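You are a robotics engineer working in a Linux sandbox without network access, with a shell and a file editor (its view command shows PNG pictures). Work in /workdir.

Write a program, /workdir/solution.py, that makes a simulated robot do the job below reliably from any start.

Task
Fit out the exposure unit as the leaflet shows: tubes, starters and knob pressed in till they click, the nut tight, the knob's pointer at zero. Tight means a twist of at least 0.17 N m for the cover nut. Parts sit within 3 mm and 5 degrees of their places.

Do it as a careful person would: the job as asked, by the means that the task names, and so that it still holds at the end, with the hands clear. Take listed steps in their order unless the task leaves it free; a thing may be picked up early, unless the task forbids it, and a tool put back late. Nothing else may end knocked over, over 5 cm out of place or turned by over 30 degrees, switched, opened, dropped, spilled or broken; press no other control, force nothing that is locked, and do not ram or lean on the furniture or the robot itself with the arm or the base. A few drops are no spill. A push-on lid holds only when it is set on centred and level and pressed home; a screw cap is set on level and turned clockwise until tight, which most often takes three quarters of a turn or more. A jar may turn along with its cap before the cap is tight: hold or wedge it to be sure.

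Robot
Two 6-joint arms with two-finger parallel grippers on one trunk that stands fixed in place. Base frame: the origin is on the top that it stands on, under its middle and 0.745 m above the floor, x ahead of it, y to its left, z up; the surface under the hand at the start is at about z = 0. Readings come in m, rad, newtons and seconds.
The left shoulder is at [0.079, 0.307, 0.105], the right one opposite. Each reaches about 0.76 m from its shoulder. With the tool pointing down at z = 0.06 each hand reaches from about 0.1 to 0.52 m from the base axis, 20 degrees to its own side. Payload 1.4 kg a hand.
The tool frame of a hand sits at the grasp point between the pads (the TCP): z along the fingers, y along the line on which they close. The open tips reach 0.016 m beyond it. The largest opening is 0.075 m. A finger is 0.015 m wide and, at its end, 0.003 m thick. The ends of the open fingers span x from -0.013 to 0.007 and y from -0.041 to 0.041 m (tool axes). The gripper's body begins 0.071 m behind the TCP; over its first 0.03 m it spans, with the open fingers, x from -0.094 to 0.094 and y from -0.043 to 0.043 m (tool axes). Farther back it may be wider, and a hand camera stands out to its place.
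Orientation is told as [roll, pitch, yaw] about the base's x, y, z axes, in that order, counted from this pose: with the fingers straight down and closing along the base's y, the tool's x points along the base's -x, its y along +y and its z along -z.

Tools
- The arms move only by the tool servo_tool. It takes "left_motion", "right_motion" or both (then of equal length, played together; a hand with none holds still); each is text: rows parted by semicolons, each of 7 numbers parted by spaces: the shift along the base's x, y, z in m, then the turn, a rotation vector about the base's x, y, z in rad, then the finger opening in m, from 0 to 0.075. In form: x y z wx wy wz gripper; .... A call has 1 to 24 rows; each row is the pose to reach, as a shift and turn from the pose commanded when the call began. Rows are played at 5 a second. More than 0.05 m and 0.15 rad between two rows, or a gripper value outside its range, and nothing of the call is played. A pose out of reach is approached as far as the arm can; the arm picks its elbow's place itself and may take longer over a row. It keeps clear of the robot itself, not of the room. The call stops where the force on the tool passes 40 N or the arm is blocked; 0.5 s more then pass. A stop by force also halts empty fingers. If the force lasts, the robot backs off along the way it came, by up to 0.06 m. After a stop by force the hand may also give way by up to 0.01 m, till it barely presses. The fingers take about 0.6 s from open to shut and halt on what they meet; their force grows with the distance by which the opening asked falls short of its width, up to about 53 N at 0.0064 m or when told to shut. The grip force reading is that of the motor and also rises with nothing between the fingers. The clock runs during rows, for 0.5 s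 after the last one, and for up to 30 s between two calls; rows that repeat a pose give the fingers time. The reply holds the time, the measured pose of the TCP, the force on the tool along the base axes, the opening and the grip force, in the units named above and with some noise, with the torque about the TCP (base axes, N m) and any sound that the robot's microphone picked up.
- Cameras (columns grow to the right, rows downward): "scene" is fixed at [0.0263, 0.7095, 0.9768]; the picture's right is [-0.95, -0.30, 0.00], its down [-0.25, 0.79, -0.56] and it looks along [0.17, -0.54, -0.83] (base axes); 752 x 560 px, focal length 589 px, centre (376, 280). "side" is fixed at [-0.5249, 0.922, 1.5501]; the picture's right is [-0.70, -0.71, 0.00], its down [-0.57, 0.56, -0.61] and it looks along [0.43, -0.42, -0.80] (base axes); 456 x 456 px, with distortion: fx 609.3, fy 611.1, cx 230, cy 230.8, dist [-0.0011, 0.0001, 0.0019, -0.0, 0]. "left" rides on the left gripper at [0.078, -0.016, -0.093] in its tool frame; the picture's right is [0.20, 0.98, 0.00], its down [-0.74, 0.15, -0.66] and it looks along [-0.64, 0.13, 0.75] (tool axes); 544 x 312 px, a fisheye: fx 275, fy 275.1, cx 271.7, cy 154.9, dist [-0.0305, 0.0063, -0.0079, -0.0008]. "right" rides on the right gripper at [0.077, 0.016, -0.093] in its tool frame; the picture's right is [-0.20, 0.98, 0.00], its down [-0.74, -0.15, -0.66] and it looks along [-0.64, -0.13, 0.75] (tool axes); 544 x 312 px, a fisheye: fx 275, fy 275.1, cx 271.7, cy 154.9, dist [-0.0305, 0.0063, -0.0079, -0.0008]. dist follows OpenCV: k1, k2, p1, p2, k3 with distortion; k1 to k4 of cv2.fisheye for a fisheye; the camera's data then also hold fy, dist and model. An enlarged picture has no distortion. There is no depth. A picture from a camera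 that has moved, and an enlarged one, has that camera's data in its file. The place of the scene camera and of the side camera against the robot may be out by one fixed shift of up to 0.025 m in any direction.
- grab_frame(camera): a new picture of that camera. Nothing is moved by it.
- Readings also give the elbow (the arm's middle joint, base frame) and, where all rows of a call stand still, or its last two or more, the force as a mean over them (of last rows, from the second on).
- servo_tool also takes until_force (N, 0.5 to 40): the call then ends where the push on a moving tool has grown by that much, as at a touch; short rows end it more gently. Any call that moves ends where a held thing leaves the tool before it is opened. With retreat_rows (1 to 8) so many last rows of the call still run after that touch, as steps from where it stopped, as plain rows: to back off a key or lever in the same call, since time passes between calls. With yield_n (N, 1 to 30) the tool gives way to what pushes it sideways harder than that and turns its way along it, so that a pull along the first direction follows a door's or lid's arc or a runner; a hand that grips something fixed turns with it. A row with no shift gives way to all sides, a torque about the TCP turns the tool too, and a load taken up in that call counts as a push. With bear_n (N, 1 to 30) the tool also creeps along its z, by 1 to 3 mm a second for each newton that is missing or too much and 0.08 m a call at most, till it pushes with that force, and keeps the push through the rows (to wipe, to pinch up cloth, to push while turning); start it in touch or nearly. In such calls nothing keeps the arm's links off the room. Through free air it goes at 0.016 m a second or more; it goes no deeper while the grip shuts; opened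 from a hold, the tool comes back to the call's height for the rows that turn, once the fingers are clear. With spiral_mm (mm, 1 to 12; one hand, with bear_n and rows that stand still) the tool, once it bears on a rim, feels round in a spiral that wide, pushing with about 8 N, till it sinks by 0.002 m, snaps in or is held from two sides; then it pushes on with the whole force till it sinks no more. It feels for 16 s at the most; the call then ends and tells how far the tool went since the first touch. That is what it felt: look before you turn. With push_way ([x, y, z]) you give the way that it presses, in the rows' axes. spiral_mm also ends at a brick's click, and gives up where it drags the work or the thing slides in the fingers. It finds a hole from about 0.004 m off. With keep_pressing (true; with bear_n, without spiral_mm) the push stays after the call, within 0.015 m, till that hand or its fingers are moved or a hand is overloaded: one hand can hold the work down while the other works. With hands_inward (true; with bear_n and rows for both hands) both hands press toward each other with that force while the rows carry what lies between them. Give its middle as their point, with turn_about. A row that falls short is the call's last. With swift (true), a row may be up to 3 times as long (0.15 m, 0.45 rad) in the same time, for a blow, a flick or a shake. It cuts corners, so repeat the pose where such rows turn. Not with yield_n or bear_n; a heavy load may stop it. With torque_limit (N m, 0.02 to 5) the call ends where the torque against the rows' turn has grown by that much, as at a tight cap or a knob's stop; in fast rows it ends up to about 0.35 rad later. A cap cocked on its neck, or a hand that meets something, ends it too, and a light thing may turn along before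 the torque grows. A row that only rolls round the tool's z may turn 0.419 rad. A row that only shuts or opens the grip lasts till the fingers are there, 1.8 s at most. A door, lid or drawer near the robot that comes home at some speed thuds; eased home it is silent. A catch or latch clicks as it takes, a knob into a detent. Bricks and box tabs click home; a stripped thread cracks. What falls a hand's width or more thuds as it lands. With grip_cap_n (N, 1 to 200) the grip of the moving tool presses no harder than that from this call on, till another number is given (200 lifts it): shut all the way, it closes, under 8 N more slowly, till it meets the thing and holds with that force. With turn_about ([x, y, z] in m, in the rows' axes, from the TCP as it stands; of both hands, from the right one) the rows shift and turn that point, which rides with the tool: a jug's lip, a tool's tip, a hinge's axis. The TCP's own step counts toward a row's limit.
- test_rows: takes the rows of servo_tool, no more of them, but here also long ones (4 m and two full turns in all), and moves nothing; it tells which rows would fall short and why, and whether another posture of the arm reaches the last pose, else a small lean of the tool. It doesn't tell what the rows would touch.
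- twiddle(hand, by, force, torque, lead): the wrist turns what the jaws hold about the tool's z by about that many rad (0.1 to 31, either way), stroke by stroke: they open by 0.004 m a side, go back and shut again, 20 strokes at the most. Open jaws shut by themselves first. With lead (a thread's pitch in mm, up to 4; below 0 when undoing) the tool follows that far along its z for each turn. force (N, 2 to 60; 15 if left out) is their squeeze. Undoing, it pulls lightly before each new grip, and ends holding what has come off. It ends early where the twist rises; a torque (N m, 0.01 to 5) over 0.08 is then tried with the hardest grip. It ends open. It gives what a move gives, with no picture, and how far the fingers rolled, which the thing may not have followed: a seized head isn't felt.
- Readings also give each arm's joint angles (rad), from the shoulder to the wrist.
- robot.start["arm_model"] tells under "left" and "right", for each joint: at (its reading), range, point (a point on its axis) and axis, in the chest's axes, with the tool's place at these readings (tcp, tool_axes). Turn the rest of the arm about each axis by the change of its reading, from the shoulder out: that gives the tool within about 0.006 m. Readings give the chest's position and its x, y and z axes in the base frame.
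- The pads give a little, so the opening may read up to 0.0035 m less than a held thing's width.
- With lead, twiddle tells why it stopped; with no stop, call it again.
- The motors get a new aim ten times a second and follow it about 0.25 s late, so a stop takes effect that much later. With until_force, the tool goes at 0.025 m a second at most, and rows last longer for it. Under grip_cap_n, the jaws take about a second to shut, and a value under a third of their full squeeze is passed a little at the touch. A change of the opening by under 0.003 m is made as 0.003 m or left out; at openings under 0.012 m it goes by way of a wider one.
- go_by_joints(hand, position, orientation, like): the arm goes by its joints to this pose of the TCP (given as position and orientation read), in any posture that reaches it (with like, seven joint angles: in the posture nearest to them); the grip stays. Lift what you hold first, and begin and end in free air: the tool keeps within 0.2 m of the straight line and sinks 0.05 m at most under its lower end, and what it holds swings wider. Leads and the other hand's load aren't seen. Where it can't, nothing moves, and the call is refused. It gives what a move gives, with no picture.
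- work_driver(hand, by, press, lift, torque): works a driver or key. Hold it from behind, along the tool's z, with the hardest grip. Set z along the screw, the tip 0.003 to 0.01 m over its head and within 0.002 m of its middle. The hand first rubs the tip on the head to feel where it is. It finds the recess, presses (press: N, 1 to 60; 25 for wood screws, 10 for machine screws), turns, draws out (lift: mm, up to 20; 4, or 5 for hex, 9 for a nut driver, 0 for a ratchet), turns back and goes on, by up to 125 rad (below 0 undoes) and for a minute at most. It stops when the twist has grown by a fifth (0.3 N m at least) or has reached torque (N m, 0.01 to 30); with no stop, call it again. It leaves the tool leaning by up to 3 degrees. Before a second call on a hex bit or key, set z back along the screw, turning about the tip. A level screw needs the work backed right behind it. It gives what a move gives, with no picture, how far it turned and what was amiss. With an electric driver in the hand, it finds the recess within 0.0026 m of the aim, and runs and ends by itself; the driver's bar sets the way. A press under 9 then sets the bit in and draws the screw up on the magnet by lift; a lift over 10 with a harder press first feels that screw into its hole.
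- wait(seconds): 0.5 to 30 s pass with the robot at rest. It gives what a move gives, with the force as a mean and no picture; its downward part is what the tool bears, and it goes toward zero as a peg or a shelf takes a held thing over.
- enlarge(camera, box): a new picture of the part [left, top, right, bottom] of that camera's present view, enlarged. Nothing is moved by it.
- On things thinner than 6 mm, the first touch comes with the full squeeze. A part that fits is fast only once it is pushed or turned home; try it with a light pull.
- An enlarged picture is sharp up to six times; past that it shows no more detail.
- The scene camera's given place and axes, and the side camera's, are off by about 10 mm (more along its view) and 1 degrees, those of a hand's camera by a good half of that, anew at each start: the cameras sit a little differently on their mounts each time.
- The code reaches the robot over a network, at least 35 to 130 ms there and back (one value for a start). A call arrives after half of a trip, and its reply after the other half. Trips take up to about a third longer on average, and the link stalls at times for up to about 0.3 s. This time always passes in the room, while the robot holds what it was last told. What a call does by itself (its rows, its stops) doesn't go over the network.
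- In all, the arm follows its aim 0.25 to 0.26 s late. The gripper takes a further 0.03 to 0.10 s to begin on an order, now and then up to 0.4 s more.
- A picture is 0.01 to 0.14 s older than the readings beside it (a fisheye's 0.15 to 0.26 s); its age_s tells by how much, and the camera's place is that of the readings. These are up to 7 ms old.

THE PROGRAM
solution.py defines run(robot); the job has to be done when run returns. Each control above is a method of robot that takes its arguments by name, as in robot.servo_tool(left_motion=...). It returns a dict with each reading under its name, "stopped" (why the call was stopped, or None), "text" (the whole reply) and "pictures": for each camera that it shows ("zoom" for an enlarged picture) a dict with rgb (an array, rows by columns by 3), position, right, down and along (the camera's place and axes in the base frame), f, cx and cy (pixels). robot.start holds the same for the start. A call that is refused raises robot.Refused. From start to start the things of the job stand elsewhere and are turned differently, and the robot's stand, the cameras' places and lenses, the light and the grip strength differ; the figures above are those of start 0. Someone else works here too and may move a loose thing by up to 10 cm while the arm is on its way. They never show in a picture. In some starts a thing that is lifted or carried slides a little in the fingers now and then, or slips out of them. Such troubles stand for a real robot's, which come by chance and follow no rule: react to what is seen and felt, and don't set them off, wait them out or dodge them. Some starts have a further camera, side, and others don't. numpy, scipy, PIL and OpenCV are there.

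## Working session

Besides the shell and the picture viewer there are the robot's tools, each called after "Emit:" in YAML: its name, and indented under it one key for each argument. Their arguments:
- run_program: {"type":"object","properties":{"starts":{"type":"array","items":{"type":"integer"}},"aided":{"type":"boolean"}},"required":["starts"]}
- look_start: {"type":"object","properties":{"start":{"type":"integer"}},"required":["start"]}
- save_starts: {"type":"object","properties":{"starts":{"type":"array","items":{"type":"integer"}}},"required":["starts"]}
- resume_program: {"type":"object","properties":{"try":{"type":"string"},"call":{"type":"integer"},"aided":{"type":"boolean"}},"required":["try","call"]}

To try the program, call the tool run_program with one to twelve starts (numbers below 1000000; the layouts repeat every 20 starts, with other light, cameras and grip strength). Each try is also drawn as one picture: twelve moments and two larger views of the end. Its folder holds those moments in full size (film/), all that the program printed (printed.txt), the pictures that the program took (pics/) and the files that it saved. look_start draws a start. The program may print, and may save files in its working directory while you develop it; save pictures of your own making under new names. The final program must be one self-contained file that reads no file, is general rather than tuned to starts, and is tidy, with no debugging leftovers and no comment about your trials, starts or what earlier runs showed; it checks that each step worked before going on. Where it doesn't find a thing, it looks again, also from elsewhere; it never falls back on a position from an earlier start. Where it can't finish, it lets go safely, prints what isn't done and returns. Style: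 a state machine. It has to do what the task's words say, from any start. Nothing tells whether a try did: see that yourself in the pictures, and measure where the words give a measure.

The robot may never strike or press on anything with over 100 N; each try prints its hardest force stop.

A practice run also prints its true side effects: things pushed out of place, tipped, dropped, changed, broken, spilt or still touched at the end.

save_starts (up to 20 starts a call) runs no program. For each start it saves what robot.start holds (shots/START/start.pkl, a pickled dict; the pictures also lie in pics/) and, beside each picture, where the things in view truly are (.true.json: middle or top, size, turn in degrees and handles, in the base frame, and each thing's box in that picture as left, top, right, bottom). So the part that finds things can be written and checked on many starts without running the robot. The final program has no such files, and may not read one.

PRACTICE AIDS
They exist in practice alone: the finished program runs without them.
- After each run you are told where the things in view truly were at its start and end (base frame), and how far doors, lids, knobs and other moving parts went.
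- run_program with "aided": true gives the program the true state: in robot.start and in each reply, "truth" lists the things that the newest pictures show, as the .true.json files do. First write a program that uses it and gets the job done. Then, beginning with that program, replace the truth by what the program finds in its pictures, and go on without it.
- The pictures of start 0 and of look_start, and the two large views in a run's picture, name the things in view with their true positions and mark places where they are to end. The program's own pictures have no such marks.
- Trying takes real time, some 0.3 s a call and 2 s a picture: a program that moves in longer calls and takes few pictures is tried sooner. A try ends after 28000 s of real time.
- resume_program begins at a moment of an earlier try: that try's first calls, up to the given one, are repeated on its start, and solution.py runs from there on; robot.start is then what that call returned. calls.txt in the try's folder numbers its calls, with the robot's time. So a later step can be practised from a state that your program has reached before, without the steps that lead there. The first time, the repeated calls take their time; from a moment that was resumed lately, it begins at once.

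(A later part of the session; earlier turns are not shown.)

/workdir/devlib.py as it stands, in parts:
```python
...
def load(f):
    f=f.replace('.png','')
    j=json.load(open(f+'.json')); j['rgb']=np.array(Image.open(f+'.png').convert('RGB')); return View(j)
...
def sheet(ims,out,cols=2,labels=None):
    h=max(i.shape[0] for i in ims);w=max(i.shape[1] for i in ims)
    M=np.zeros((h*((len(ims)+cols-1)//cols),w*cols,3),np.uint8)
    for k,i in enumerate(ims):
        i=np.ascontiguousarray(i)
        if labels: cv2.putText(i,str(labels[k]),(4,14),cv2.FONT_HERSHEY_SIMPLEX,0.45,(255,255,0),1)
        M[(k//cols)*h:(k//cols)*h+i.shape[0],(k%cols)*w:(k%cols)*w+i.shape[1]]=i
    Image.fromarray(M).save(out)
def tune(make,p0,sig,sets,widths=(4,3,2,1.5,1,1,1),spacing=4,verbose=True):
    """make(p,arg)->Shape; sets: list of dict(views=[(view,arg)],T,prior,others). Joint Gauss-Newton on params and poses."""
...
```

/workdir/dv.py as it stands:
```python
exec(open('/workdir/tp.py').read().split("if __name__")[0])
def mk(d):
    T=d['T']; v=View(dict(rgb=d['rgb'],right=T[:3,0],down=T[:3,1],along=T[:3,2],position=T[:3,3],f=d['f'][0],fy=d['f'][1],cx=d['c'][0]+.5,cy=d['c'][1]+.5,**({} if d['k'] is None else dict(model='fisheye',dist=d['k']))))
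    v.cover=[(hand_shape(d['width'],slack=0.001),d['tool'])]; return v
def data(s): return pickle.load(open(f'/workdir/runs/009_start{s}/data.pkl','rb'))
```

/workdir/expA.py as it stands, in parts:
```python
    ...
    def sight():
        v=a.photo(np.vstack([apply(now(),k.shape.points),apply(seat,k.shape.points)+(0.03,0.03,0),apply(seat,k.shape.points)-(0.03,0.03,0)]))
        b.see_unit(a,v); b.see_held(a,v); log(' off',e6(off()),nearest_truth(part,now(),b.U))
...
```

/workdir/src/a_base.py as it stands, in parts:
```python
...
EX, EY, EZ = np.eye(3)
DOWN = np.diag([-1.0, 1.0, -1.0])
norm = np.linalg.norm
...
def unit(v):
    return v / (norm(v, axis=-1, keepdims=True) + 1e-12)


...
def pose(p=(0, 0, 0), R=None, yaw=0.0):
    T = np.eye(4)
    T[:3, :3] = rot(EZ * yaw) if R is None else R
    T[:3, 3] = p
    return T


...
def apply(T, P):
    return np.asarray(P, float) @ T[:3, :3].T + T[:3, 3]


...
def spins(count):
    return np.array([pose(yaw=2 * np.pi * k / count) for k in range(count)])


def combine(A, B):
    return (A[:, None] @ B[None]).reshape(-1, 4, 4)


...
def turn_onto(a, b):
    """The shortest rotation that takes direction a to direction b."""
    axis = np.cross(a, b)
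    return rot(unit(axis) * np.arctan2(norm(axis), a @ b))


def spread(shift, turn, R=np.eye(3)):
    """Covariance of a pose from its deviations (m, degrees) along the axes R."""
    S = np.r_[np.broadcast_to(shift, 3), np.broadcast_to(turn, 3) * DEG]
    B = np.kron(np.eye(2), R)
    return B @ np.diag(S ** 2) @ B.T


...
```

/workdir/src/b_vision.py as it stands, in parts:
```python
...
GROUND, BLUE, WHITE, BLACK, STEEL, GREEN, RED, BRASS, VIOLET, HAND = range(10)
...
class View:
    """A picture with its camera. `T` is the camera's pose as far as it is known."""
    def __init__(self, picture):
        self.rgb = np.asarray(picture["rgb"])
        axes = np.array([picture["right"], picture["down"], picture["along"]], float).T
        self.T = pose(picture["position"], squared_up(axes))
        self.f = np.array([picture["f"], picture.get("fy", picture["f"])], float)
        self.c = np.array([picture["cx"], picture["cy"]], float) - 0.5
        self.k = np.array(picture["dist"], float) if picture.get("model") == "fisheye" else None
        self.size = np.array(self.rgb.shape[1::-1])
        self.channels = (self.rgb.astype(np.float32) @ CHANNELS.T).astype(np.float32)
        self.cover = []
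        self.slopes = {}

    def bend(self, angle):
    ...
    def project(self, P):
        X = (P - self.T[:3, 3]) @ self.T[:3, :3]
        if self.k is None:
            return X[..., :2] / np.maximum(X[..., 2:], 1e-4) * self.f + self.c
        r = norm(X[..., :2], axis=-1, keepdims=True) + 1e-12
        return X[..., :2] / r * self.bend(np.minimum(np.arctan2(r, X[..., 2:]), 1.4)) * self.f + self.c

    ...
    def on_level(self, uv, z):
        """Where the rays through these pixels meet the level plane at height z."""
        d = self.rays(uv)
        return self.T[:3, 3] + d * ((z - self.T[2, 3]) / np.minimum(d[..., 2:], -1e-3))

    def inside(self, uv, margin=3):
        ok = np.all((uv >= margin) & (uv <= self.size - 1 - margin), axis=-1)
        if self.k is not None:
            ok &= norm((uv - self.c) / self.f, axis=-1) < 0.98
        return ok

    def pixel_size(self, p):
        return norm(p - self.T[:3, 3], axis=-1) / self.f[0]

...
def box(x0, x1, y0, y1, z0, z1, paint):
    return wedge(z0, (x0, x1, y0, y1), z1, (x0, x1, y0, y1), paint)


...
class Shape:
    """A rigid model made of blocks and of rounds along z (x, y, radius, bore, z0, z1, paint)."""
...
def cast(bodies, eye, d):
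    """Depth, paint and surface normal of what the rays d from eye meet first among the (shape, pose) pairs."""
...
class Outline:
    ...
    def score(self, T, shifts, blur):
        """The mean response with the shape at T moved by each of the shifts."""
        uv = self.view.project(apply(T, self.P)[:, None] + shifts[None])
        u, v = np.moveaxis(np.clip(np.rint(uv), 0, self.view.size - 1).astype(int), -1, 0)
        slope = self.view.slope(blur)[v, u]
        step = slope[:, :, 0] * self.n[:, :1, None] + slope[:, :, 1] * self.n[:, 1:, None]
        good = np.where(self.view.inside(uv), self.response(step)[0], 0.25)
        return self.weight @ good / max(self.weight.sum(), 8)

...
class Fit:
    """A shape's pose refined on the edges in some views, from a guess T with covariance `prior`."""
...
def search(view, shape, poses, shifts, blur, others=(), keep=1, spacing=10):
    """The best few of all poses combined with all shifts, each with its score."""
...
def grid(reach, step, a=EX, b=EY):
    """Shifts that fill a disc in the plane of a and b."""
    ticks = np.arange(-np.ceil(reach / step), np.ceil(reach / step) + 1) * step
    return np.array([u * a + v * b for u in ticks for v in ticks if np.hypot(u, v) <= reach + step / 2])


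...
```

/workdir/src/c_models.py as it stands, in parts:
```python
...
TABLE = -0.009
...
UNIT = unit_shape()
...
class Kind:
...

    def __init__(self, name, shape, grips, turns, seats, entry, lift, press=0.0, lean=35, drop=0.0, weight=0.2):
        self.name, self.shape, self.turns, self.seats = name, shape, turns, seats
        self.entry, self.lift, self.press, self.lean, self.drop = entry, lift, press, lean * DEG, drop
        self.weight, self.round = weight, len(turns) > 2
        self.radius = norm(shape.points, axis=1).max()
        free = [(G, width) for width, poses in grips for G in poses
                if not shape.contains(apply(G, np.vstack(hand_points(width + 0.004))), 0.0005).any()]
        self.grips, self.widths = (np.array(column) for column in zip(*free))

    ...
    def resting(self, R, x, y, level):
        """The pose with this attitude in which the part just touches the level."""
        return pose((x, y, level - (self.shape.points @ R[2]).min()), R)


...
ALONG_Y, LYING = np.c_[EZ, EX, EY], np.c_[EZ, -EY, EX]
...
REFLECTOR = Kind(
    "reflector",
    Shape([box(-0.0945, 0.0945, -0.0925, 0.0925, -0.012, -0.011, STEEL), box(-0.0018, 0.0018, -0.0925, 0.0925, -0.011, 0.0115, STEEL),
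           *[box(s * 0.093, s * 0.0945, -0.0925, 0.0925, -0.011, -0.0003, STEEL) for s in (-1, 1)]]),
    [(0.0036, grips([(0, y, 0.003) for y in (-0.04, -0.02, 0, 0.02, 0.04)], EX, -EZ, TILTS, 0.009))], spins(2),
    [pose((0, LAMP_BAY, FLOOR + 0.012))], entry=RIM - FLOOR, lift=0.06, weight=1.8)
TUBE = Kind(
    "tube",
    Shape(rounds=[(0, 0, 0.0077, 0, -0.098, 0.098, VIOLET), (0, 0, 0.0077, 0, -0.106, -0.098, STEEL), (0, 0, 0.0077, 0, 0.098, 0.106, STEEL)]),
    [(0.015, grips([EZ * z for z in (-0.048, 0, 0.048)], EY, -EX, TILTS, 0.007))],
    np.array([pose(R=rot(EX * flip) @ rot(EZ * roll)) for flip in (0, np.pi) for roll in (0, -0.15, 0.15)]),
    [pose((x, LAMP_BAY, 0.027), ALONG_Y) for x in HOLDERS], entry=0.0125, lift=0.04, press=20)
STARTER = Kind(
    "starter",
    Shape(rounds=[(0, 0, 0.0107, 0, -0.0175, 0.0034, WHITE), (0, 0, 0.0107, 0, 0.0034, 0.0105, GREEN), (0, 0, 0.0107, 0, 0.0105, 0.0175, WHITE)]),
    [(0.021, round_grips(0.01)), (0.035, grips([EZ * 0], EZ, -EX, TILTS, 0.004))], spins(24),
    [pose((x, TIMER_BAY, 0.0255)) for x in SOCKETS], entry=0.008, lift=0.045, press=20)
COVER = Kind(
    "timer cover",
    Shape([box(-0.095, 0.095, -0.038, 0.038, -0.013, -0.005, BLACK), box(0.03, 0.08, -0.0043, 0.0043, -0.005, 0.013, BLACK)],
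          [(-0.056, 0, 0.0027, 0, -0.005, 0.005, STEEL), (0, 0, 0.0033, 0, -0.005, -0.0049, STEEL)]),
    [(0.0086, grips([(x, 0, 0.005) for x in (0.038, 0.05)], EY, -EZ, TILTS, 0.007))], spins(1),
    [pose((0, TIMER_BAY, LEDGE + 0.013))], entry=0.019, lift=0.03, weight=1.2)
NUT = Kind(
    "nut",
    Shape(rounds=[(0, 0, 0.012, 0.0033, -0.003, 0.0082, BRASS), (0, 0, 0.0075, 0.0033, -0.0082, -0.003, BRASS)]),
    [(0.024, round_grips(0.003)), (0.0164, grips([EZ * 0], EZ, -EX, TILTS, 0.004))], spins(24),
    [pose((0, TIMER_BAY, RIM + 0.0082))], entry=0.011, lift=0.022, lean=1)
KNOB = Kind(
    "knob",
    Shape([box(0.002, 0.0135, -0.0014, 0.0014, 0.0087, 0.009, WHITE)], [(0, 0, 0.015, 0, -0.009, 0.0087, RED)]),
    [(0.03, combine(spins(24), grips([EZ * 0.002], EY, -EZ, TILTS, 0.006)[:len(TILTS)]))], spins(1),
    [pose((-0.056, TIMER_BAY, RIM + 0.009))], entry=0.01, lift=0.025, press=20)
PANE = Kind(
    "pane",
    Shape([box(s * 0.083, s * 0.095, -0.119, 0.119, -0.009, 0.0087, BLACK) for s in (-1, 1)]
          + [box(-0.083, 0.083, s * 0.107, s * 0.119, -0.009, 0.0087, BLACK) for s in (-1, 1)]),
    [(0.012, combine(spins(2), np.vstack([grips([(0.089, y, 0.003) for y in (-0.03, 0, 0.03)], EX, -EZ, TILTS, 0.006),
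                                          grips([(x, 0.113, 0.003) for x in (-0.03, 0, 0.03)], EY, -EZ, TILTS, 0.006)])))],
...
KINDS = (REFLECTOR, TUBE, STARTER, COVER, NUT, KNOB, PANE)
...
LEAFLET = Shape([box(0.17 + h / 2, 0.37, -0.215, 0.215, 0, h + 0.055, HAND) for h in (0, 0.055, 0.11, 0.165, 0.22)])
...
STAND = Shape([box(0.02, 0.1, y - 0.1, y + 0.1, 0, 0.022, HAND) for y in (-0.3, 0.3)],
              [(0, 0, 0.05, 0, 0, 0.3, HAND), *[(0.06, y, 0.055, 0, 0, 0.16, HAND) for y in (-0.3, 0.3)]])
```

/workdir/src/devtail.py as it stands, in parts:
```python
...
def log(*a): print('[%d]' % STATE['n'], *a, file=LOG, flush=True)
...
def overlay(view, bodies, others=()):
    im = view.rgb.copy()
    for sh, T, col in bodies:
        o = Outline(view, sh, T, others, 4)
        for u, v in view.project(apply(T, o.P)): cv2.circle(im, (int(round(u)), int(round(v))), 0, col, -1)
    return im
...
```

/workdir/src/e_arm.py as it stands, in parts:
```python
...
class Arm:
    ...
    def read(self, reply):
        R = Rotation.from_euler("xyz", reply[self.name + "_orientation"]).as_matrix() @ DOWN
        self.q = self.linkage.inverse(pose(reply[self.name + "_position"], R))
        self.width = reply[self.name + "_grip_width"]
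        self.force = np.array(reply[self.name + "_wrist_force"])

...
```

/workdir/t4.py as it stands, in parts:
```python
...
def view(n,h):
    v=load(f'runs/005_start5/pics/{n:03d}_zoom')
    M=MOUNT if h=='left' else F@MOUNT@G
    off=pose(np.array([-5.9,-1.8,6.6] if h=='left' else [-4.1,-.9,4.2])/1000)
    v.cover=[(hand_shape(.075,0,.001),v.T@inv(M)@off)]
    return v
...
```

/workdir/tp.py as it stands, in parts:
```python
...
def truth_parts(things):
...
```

```bash
cd /workdir; python3 - <<'EOF'
import re
p='src/b_vision.py'; s=open(p).read()
s=s.replace('''        self.cover = []
        self.slopes = {}
''','''        self.cover, self.slopes = [], {}
        self.open = np.ones(self.rgb.shape[:2], bool)
''')
s=s.replace('''    def pixel_size(self, p):''','''    def pixels(self, uv):
        """The rows and columns of the pixels nearest to uv."""
        u, v = np.moveaxis(np.clip(np.rint(uv), 0, self.size - 1).astype(int), -1, 0)
        return v, u

    def lattice(self, step):
        return np.mgrid[0:self.size[1]:step, 0:self.size[0]:step].transpose(1, 2, 0)[..., ::-1].astype(float)

    def levelled(self, cell):
        """The same picture as a camera at this place would take it looking straight down, a pixel for each cell."""
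        half = int(1.4 * self.T[2, 3] / cell)
        top = View({"rgb": np.zeros((2 * half, 2 * half, 3), np.uint8), "position": self.T[:3, 3], "right": -EY,
                    "down": -EX, "along": -EZ, "f": self.T[2, 3] / cell, "cx": half, "cy": half})
        uv = self.project(top.on_level(top.lattice(1), 0)).astype(np.float32)
        top.channels = cv2.remap(cv2.GaussianBlur(self.channels, (0, 0), 0.8), uv, None, cv2.INTER_LINEAR)
        top.open = self.inside(uv, 6) & self.open[self.pixels(uv)]
        return top

    def blank_out(self, bodies):
        """Marks the pixels that show these bodies or the hand as of no use."""
        uv = self.lattice(3)
        free = np.isinf(cast([*bodies, *self.cover], self.T[:3, 3], self.rays(uv).reshape(-1, 3))[0])
        free = ndimage.binary_erosion(free.reshape(uv.shape[:2]) & self.inside(uv, 0), border_value=1)
        self.open = np.kron(free, np.ones((3, 3), bool))[:self.size[1], :self.size[0]]

    def painted(self):
        """For each paint, which pixels could have it."""
        r, g, b = np.log(cv2.GaussianBlur(self.rgb, (0, 0), 0.7) + 8.0).transpose(2, 0, 1)
        red, blue, light = r - g, b - g, np.exp(g - np.percentile(g, 85))
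        grey = (np.abs(red) < 0.14) & (np.abs(blue) < 0.17)
        return {BLUE: (red < -0.08) & (blue > 0.06), WHITE: (np.abs(red) < 0.35) & grey | (light > 1.1),
                BLACK: grey & (light < 0.72), STEEL: (np.abs(red) < 0.08) & (np.abs(blue) < 0.11) | (light > 1.3),
                GREEN: (red < -0.25) & (blue < -0.1), RED: red > 0.55, VIOLET: (blue > 0.08) & (red > -0.06),
                BRASS: (blue < -0.35 - red) & (red > -0.05) & (red < 0.5)}

    def pixel_size(self, p):''')
s=s.replace('''        u, v = np.moveaxis(np.clip(np.rint(uv), 0, self.view.size - 1).astype(int), -1, 0)
        slope = self.view.slope(blur)[v, u]
''','''        pixels = self.view.pixels(uv)
        slope = self.view.slope(blur)[pixels]
''')
s=s.replace('good = np.where(self.view.inside(uv), self.response','good = np.where(self.view.inside(uv) & self.view.open[pixels], self.response')
s+='''

def likeness(view, shape, T, others):
    """How far the picture has the shape's paints where the shape should show, and how much of it is in sight."""
    eye, uv = view.T[:3, 3], view.project(apply(T, shape.points))
    uv = np.stack(np.meshgrid(*np.linspace(uv.min(0), uv.max(0), 48).T), -1).reshape(-1, 2)
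    rays = view.rays(uv)
    depth, paint, _ = cast([(shape, T)], eye, rays)
    shown = (depth < cast([*others, *view.cover], eye, rays)[0] + 0.002) & view.inside(uv) & np.isfinite(depth)
    masks, counts = view.painted(), np.bincount(paint[shown], minlength=HAND)
    shares = [masks[p][view.pixels(uv[shown & (paint == p)])].mean() for p in masks if counts[p]]
    weights = [np.sqrt(counts[p]) for p in masks if counts[p]]
    return np.average(shares, weights=weights) if shares else 0.0, shown.sum() / max(np.isfinite(depth).sum(), 1)
'''
open(p,'w').write(s)

p='src/c_models.py'; s=open(p).read()
s=s.replace("lean=35, drop=0.0, weight=0.2):","lean=35, drop=0.0, weight=0.2, mark=None):")
s=s.replace("self.weight, self.round = weight, len(turns) > 2","self.weight, self.mark, self.round = weight, mark, len(turns) > 2")
s=s.replace("entry=0.008, lift=0.045, press=20)","entry=0.008, lift=0.045, press=20, mark=GREEN)")
s=s.replace("lift=0.022, lean=1)","lift=0.022, lean=1, mark=BRASS)")
s=s.replace("entry=0.01, lift=0.025, press=20)","entry=0.01, lift=0.025, press=20, mark=RED)")
open(p,'w').write(s)
EOF
cat > src/f_search.py <<'EOF'
# ---------------------------------------------------------------- finding things

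AREA = np.array([(-0.36, -0.66), (0.37, 0.62)])


def turned(attitudes, count):
    return combine(spins(count), np.array([pose(R=R) for R in attitudes]))


def lies(kind):
    """The attitudes, all the way round, in which a part may lie."""
    if kind.mark is None:
        return turned([LYING if kind is TUBE else np.eye(3)], 60)[:60 // min(len(kind.turns), 2)]
    standing = spins(24 // len(kind.turns))
    return np.vstack([standing, [pose(R=DOWN)], turned([LYING], 24)])


def on_table(P):
    return np.all((P[..., :2] > AREA[0]) & (P[..., :2] < AREA[1]), axis=-1)


def spots(view, paint, least, most):
    """The middles of the patches of a paint whose area (square metres) lies within the bounds, largest first."""
    mask = (view.painted()[paint] & view.open).astype(np.uint8)
    _, _, stats, middles = cv2.connectedComponentsWithStats(mask)
    areas = stats[1:, cv2.CC_STAT_AREA] * view.pixel_size(view.on_level(middles[1:], 0)) ** 2
    return [middles[1 + k] for k in np.argsort(-areas) if least < areas[k] < most]


def best_fit(view, shape, starts, others):
    """Of the fits from these starting poses, the one that matches the picture best; None if none matches well."""
    rated = []
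    for T in starts:
        fit = Fit([view], shape, T, spread(0.008, (6, 6, 8)), others, widths=(8, 5, 3, 2, 1.5, 1))
        alike, shown = likeness(view, shape, fit.T, others)
        if fit.support > 0.45 and alike > 0.6 and shown > 0.55:
            rated.append((fit.support + alike, fit))
    return max(rated, key=lambda entry: entry[0])[1] if rated else None


def find_unit(view):
    """The unit's pose in a view whose camera is placed in the robot's base frame."""
    view.blank_out([])
    top = view.levelled(0.003)
    for uv in spots(view, BLUE, 0.008, 0.3)[:2]:
        starts = [pose(view.on_level(uv, 0.04) * (1, 1, 0) - TABLE * EZ) @ T for T in spins(60)]
        found = search(top, UNIT, starts, grid(0.11, 0.008), 2, keep=5, spacing=7)
        fit = best_fit(view, UNIT, [T for _, T in found], [])
        if fit:
            return fit
    return None


def find_large(view, kind, others):
    """A large part anywhere in the view."""
    top, found = view.levelled(0.003), []
    tile = np.array([(x, y, 0) for x in np.arange(-0.1, 0.1, 0.007) for y in np.arange(-0.1, 0.1, 0.007)])
    for middle in view.T[:3, 3] * (1, 1, 0) + grid(0.25, 0.2):
        uv = top.project(middle + tile)
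        shifts = tile[on_table(middle + tile) & top.inside(uv) & top.open[top.pixels(uv)]]
        if len(shifts):
            starts = [kind.resting(T[:3, :3], *middle[:2], 0) for T in lies(kind)]
            found += search(top, kind.shape, starts, shifts, 1.5, keep=2, spacing=5)
    return best_fit(view, kind.shape, [T for _, T in sorted(found, key=lambda entry: -entry[0])[:4]], others)


def find_small(view, kind, place, level, others):
    """A small part in an enlarged view of its place."""
    starts = [kind.resting(T[:3, :3], *place[:2], level) for T in lies(kind)]
    found = search(view, kind.shape, starts, grid(0.016, 0.0015), 4, others, keep=5, spacing=6)
    return best_fit(view, kind.shape, [T for _, T in found], others)
EOF
cat > t9.py <<'EOF'
exec(open('/workdir/dv.py').read())
_bf=best_fit
def best_fit(view,shape,starts,others):
    global LAST; LAST=[]
    for T in starts:
        fit=Fit([view],shape,T,spread(0.008,(6,6,8)),others,widths=(8,5,3,2,1.5,1)); LAST.append((fit,*likeness(view,shape,fit.T,others)))
    return _bf(view,shape,starts,others)
for s in map(int,sys.argv[1:]):
    d=data(s); U,parts=truth_parts(json.load(open(f'/workdir/shots/{s}/pics/000_scene.true.json'))['things'])
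    fixed=[(UNIT,pose()),(LEAFLET,pose()),(STAND,pose(-U))]
    for i,vd in enumerate(d['views']):
        v=mk(vd); v.blank_out(fixed); line='%d/%d '%(s,i); t0=time.time()
        for k in (PANE,TUBE,COVER,REFLECTOR):
            f=find_large(v,k,fixed)
            err=lambda T: min(norm(T[:3,3]-P[:3,3]) for kk,P in parts if kk is k)*1000
            vis=max(likeness(v,k.shape,P,fixed)[1] for kk,P in parts if kk is k)
            b=max(LAST,key=lambda e:e[0].support+e[1]) if LAST else None
            line+='| %s vis %.1f %s e%3.0f s%.2f a%.2f v%.1f '%(k.name[:4],vis,'YES' if f else '  -',err((f or b[0]).T),b[0].support,b[1],b[2])
        print(line,'%.0fs'%(time.time()-t0),flush=True)
EOF
(python3 t9.py 0 1 > /tmp/o1 & python3 t9.py 4 7 > /tmp/o2; wait; cat /tmp/o1 /tmp/o2)
```

```text
0/0 | pane vis 0.5   - e554 s0.33 a0.52 v0.6 | tube vis 1.0   - e788 s0.17 a0.29 v0.8 | time vis 1.0   - e 97 s0.26 a0.62 v0.8 | refl vis 0.1   - e300 s0.45 a0.08 v1.0  13s
0/1 | pane vis 0.0   - e783 s0.31 a0.17 v0.5 | tube vis 0.0   - e901 s0.18 a0.14 v0.7 | time vis 0.0   - e213 s0.23 a0.15 v0.6 | refl vis 0.0   - e258 s0.48 a0.21 v0.5  11s
0/2 | pane vis 0.0   - e742 s0.34 a0.23 v0.7 | tube vis 0.0   - e528 s0.12 a0.25 v0.6 | time vis 0.3   - e 83 s0.24 a0.35 v0.8 | refl vis 1.0 YES e  2 s0.84 a1.00 v1.0  17s
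0/3 | pane vis 0.0   - e825 s0.33 a0.86 v0.3 | tube vis 0.0   - e710 s0.45 a0.26 v0.1 | time vis 1.0 YES e  5 s0.69 a0.96 v1.0 | refl vis 0.8 YES e  4 s0.72 a0.94 v0.8  12s
0/4 | pane vis 0.1   - e194 s0.37 a0.43 v0.5 | tube vis 1.0 YES e  2 s0.74 a1.00 v1.0 | time vis 0.0   - e600 s0.25 a0.33 v0.9 | refl vis 0.0   - e780 s0.29 a0.11 v0.9  10s
0/5 | pane vis 0.6 YES e  2 s0.79 a0.99 v0.6 | tube vis 0.5   - e 43 s0.47 a0.57 v0.5 | time vis 0.0   - e533 s0.49 a0.30 v0.8 | refl vis 0.0 YES e768 s0.51 a0.98 v0.8  13s
0/6 | pane vis 0.0   - e531 s0.22 a0.47 v0.6 | tube vis 0.0   - e279 s0.47 a0.04 v0.7 | time vis 0.6   - e 30 s0.72 a0.88 v0.5 | refl vis 0.2   - e478 s0.48 a0.15 v0.7  7s
1/0 | pane vis 0.3   - e558 s0.47 a0.79 v0.5 | tube vis 0.0   - e584 s0.19 a0.21 v1.0 | time vis 1.0 YES e  2 s0.74 a0.94 v1.0 | refl vis 0.0 YES e275 s0.67 a0.77 v0.8  8s
1/1 | pane vis 0.3   - e831 s0.27 a0.32 v0.7 | tube vis 1.0   - e853 s0.11 a0.22 v1.0 | time vis 0.6   - e 49 s0.31 a0.45 v0.8 | refl vis 0.6 YES e  5 s0.76 a0.92 v0.6  11s
1/2 | pane vis 0.0   - e859 s0.34 a0.38 v0.6 | tube vis 0.0   - e589 s0.29 a0.15 v0.8 | time vis 1.0 YES e  4 s0.68 a0.95 v1.0 | refl vis 0.7 YES e  4 s0.73 a1.00 v0.7  11s
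1/3 | pane vis 0.2   - e570 s0.36 a0.80 v0.4 | tube vis 0.0   - e509 s0.27 a0.26 v0.7 | time vis 1.0 YES e  3 s0.68 a0.96 v1.0 | refl vis 0.0 YES e276 s0.57 a0.99 v0.7  10s
1/4 | pane vis 0.5   - e  7 s0.68 a0.99 v0.5 | tube vis 1.0 YES e  4 s0.65 a0.99 v1.0 | time vis 0.0   - e604 s0.46 a0.39 v0.9 | refl vis 0.0   - e768 s0.48 a0.25 v0.7  8s
1/5 | pane vis 0.9 YES e  5 s0.76 a0.95 v0.8 | tube vis 0.5 YES e 38 s0.50 a0.67 v0.6 | time vis 0.0   - e536 s0.35 a0.31 v0.7 | refl vis 0.0 YES e831 s0.50 a0.98 v1.0  12s
1/6 | pane vis 0.0   - e180 s0.43 a0.44 v0.5 | tube vis 0.4   - e148 s0.29 a0.20 v0.7 | time vis 0.6 YES e 28 s0.66 a0.80 v0.5 | refl vis 0.0   - e442 s0.41 a0.71 v0.7  8s
4/0 | pane vis 0.0   - e454 s0.28 a0.63 v0.7 | tube vis 0.3   - e443 s0.15 a0.26 v0.8 | time vis 1.0 YES e  2 s0.82 a0.96 v1.0 | refl vis 0.0   - e276 s0.42 a0.97 v0.8  13s
4/1 | pane vis 0.0   - e713 s0.30 a0.41 v0.5 | tube vis 0.0   - e573 s0.19 a0.21 v0.7 | time vis 0.0   - e231 s0.23 a0.19 v0.5 | refl vis 0.8   - e256 s0.36 a0.98 v0.9  10s
4/2 | pane vis 0.0   - e698 s0.37 a0.77 v0.7 | tube vis 0.0   - e605 s0.15 a0.35 v0.4 | time vis 0.0   - e460 s0.16 a0.30 v0.9 | refl vis 1.0 YES e  2 s0.73 a1.00 v1.0  13s
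4/3 | pane vis 0.3   - e601 s0.18 a0.60 v0.7 | tube vis 0.0   - e502 s0.23 a0.33 v0.4 | time vis 0.2   - e 90 s0.34 a0.66 v0.4 | refl vis 0.0   - e183 s0.32 a0.98 v0.9  11s
4/4 | pane vis 0.2   - e317 s0.40 a0.61 v0.5 | tube vis 1.0 YES e  2 s0.78 a0.99 v1.0 | time vis 0.4   - e434 s0.52 a0.38 v0.9 | refl vis 0.0   - e741 s0.32 a0.34 v0.8  10s
4/5 | pane vis 0.9 YES e  2 s0.82 a1.00 v0.9 | tube vis 0.5 YES e 17 s0.77 a0.98 v0.6 | time vis 0.0   - e403 s0.38 a0.27 v0.5 | refl vis 0.0 YES e730 s0.52 a1.00 v0.9  11s
4/6 | pane vis 0.0   - e489 s0.28 a0.52 v0.4 | tube vis 0.0   - e272 s0.48 a0.04 v0.6 | time vis 0.6   - e 33 s0.44 a0.68 v0.7 | refl vis 0.0   - e510 s0.35 a0.89 v0.6  5s
7/0 | pane vis 0.0   - e697 s0.26 a0.33 v0.6 | tube vis 0.0   - e818 s0.14 a0.30 v1.0 | time vis 1.0   - e 66 s0.33 a0.72 v0.7 | refl vis 0.4   - e195 s0.26 a0.18 v0.9  7s
7/1 | pane vis 0.0   - e760 s0.44 a0.00 v0.3 | tube vis 0.0   - e782 s0.14 a0.21 v0.7 | time vis 0.0   - e215 s0.20 a0.17 v0.7 | refl vis 0.0   - e268 s0.38 a0.38 v0.5  9s
7/2 | pane vis 0.0   - e896 s0.30 a0.35 v0.4 | tube vis 0.0   - e431 s0.33 a0.10 v0.5 | time vis 0.6   - e 36 s0.45 a0.78 v0.8 | refl vis 1.0 YES e  6 s0.73 a1.00 v1.0  15s
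7/3 | pane vis 0.0   - e746 s0.17 a0.65 v0.4 | tube vis 0.0   - e709 s0.08 a0.17 v0.3 | time vis 1.0 YES e  2 s0.61 a0.94 v1.0 | refl vis 0.6   - e150 s0.30 a0.70 v0.9  10s
7/4 | pane vis 0.4   - e114 s0.33 a0.62 v0.6 | tube vis 1.0 YES e  3 s0.74 a0.99 v1.0 | time vis 0.0   - e631 s0.25 a0.40 v0.9 | refl vis 0.0   - e789 s0.41 a0.23 v0.9  11s
7/5 | pane vis 0.8 YES e  1 s0.77 a0.99 v0.8 | tube vis 0.9 YES e  4 s0.70 a0.97 v0.8 | time vis 0.0   - e568 s0.37 a0.27 v0.9 | refl vis 0.0   - e798 s0.40 a0.98 v1.0  11s
7/6 | pane vis 0.0   - e223 s0.30 a0.52 v0.3 | tube vis 0.2   - e 86 s0.40 a0.63 v0.3 | time vis 0.3   - e518 s0.46 a0.67 v0.3 | refl vis 0.0 YES e452 s0.45 a0.71 v0.7  8s
```

```bash
cd /workdir; cat > t10.py <<'EOF'
exec(open('/workdir/dv.py').read())
KN={k.name:k for k in KINDS}
ims=[];labs=[]
for s in map(int,sys.argv[2:]):
    d=data(s); things=json.load(open(f'/workdir/shots/{s}/pics/000_scene.true.json'))['things']; U,parts=truth_parts(things)
    fixed=[(UNIT,pose()),(LEAFLET,pose()),(STAND,pose(-U))]
    line='%d '%s
    for i,vd in enumerate(d['views']):
        v=mk(vd); v.blank_out(fixed); line+='|'
        for k in (STARTER,NUT,KNOB):
            for uv in spots(v,k.mark,3e-5,1.5e-3):
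                P=v.on_level(uv,0.012)
                if on_table(P): line+=' %s%.0f'%(k.name[0],min(norm(P[:2]-T[:2,3]) for kk,T in parts if kk is k)*1000)
    print(line)
    for z in d['zooms']:
        v=mk(z); k=KN[z['kind']]; t0=time.time(); level=0 if (z['at'][0]>-0.195 and abs(z['at'][1])<0.47) else TABLE
        f=find_small(v,k,z['at']+np.random.normal(0,0.004,3),level,fixed)
        if f: ims.append(cv2.resize(overlay(v,[(k.shape,f.T)],2)[244:844,244:844],(200,200),interpolation=cv2.INTER_AREA)); a=likeness(v,k.shape,f.T,fixed); labs.append('%d s%.2f a%.2f z%.0f t%.0f'%(s,f.support,a[0],(f.T[2,3]-z['at'][2])*1000,np.degrees(np.arccos(f.T[2,2]))))
        else: ims.append(cv2.resize(v.rgb[122:422,122:422],(200,200))); labs.append('%d none'%s)
print(time.time()-t0)
sheet(ims,sys.argv[1],6,labs)
EOF
python3 t10.py /tmp/a.png 0 1 2 4 7 12
```

```text
0 | s10 s3 s12 n3 k2| s10 s3 n3 k4| s5 s8 n2 k3| s6 n3 k6|||
1 | s4 n2| s10 s5 n14 k13 k8| s9 s6 k4| s10 s10 k4|||
2 | s4 s1 n1 k0| s6 s3 n8 k1| s4 s9 k3| s10 s10 k3|||
4 | s10 s1 s2 n2 k1| s6 s10 s2| s5 k0| s6 s8 k1|||
7 | s6 s3 s1 k5| s13 s9 s12 k7| s2 s10 k8| s6 n11||| n14
12 | s8 s11 n1 k9| s7 s8 s10 n4 k12| s6 s8 n4 k8| s8 n5|||
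0.6187963485717773
```

View /tmp/a.png

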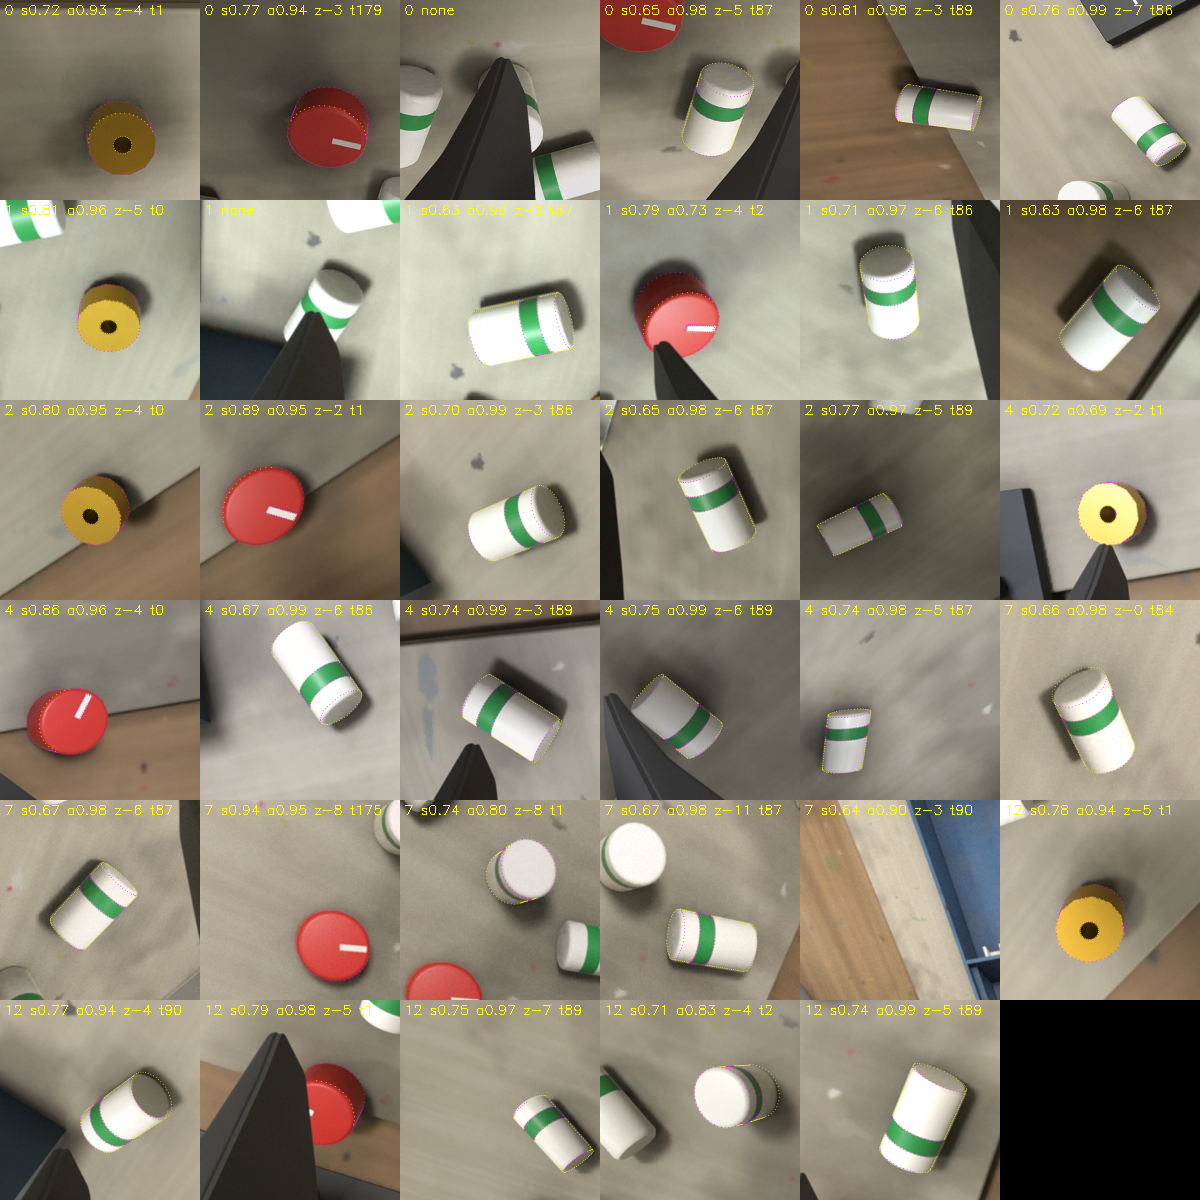

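```bash
cd /workdir; python3 - <<'EOF'
import json
seen=set()
for t in json.load(open('shots/12/pics/000_scene.true.json'))['things']:
    k=(t['name'],t['tilt']>45)
    if k not in seen: seen.add(k); print({a:b for a,b in t.items() if a not in('box',)})
EOF
cat > t11.py <<'EOF'
exec(open('/workdir/dv.py').read())
KN={k.name:k for k in KINDS}
for s in (0,1,2,4,7,12):
    d=data(s); things=json.load(open(f'/workdir/shots/{s}/pics/000_scene.true.json'))['things']; U,parts=truth_parts(things)
    fixed=[(UNIT,pose())]; line='%d '%s
    for i,vd in enumerate(d['views']):
        v=mk(vd)
        for k,T in parts:
            if k.mark is None and likeness(v,k.shape,T,fixed)[1]>0.75 and norm(T[:2,3]-v.T[:2,3])<0.25:
                f=Fit([v],k.shape,T,spread(0.008,3),fixed,widths=(5,3,2,1.5,1,1)); line+=' %s%d %.1f(%.2f)'%(k.name[:2],i,(f.T[2,3]-T[2,3])*1000,v.T[2,3])
    print(line)
EOF
python3 t11.py
```

```text
{'name': 'reflector', 'centre': [0.389, -0.3, 0.021], 'size': [0.185, 0.189, 0.024], 'yaw': -96.0, 'tilt': 0, 'foot_top_z': [0.009, 0.033]}
{'name': 'timer cover', 'centre': [0.39, -0.117, 0.022], 'size': [0.076, 0.19, 0.026], 'yaw': -90.0, 'tilt': 0, 'foot_top_z': [0.009, 0.035]}
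{'name': 'framed pane', 'centre': [0.457, 0.51, 0.018], 'size': [0.238, 0.19, 0.018], 'yaw': -23.0, 'tilt': 0, 'foot_top_z': [0.009, 0.027]}
{'name': 'cover nut', 'centre': [0.162, -0.219, 0.017], 'size': [0.024, 0.024, 0.016], 'yaw': 125.0, 'tilt': 0, 'foot_top_z': [0.009, 0.025]}
{'name': 'timer knob', 'centre': [0.139, -0.323, 0.018], 'size': [0.03, 0.03, 0.018], 'yaw': -9.0, 'tilt': 0, 'foot_top_z': [0.009, 0.027]}
{'name': 'ultraviolet tube', 'centre': [0.166, 0.425, 0.028], 'size': [0.212, 0.015, 0.015], 'yaw': -90.0, 'tilt': 0, 'foot_top_z': [0.02, 0.036]}
{'name': 'lamp starter', 'centre': [0.211, -0.104, 0.02], 'size': [0.021, 0.021, 0.035], 'yaw': 73.0, 'tilt': 90, 'foot_top_z': [0.009, 0.03]}
{'name': 'lamp starter', 'centre': [0.245, -0.283, 0.027], 'size': [0.021, 0.021, 0.035], 'yaw': -90.0, 'tilt': 0, 'foot_top_z': [0.009, 0.044]}
{'name': 'tube rest', 'centre': [0.22, 0.425, 0.018], 'size': [0.14, 0.14, 0.018], 'yaw': -90.0, 'tilt': 0, 'foot_top_z': [0.009, 0.027]}
{'name': 'exposure unit', 'centre': [0.33, 0.1, 0.042], 'size': [0.33, 0.2, 0.066], 'yaw': -90.0, 'tilt': 0, 'foot_top_z': [0.009, 0.075]}
{'name': 'exposure unit job board', 'centre': [0.42, 0.1, 0.005], 'size': [0.94, 0.57, 0.009], 'yaw': -90.0, 'tilt': 0, 'foot_top_z': [0.0, 0.009]}
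0  re2 1.7(0.30) ti3 2.7(0.30) tu4 1.6(0.26) tu4 2.4(0.26) tu4 5.8(0.26) tu4 4.8(0.26)
1  ti0 -1.0(0.24) ti2 -3.6(0.29) ti3 -0.1(0.29) tu4 3.6(0.24) tu4 4.7(0.24) tu4 6.3(0.24) pa5 -0.2(0.30)
2  re2 1.0(0.29) ti2 -2.0(0.29) ti3 0.2(0.29) tu4 8.7(0.31) tu4 2.4(0.31) tu4 2.0(0.31) tu4 1.0(0.31)
4  ti0 0.7(0.27) re2 -0.4(0.29) tu4 0.8(0.30) tu4 3.7(0.30) tu4 2.8(0.30) tu4 2.0(0.30) pa5 0.3(0.31)
7  re2 -2.2(0.30) ti3 -0.6(0.30) tu4 3.0(0.26) tu4 3.8(0.26) tu4 7.6(0.26) tu4 6.9(0.26) pa5 0.1(0.28) tu5 5.7(0.28) tu5 8.5(0.28) tu5 7.8(0.28)
12  re2 2.4(0.30) re3 0.6(0.30) ti3 2.0(0.30) tu4 3.5(0.26) tu4 4.7(0.26) tu4 8.0(0.26) tu4 7.8(0.26)
```

```bash
cd /workdir; cat > t12.py <<'EOF'
exec(open('/workdir/dv.py').read())
KN={k.name:k for k in KINDS}; sets={k:[] for k in (STARTER,NUT,KNOB)}
for s in (0,1,2,4,7,12):
    d=data(s)
    for z in d['zooms']:
        v=mk(z); k=KN[z['kind']]; level=0 if (z['at'][0]>-0.195 and abs(z['at'][1])<0.47) else TABLE
        if k is KNOB: 
            f=max([Fit([v],k.shape,T,spread(.006,(2,2,8)),[],widths=(8,5,3,2,1)) for _,T in search(v,k.shape,[pose(z['at'])@S for S in spins(36)],grid(.012,.001),3,keep=3,spacing=4)],key=lambda f:f.support)
        else: f=find_small(v,k,z['at'],level,[])
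        if not f or likeness(v,k.shape,f.T,[])[1]<0.9 or (k is NUT and f.T[2,2]<.9): continue
        e=v.T[:3,3]; T=f.T.copy(); T[:3,3]=e+(T[:3,3]-e)*(z['at'][2]-e[2])/(T[2,3]-e[2])
        up=EZ if T[2,2]>.9 else unit(T[:3,2]*(1,1,0)); T[:3,:3]=turn_onto(T[:3,2],up)@T[:3,:3]
        sets[k].append(dict(views=[(v,0)],T=T,prior=spread((.004,.004,.0015),(.5,.5,5))))
print([len(v) for v in sets.values()])
tune(lambda p,a:Shape(rounds=[(0,0,p['r'],0,p['z0'],p['b0'],WHITE),(0,0,p['rg'],0,p['b0'],p['b1'],GREEN),(0,0,p['r'],0,p['b1'],-p['z0'],WHITE)]),dict(r=.0106,rg=.0107,z0=-.0175,b0=.0034,b1=.0105),dict(r=.001,rg=.001,z0=.001,b0=.001,b1=.001),sets[STARTER])
tune(lambda p,a:Shape(rounds=[(0,0,p['r'],p['h'],p['m'],p['t'],BRASS),(0,0,.0075,.0033,-.008,p['m'],BRASS)]),dict(r=.012,h=.0033,m=-.003,t=.008),dict(r=.001,h=.001,m=.001,t=.0003),sets[NUT])
tune(lambda p,a:Shape([box(p['x0'],p['x1'],-p['w'],p['w'],p['t'],p['t']+.0003,WHITE)],[(0,0,p['r'],0,-.009,p['t'],RED)]),dict(r=.015,x0=.002,x1=.0135,w=.0014,t=.0087),dict(r=.001,x0=.001,x1=.001,w=.001,t=.0005),sets[KNOB])
EOF
python3 t12.py
```

```text
[21, 5, 4]
support 0.73 r=10.66(0.03) rg=10.62(0.04) z0=-16.94(0.05) b0=2.63(0.06) b1=9.55(0.06)
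support 0.76 r=11.75(0.05) h=3.23(0.08) m=-3.30(0.38) t=8.02(0.29)
support 0.84 r=14.77(0.07) x0=2.11(0.16) x1=13.45(0.17) w=1.36(0.06) t=8.53(0.35)
```

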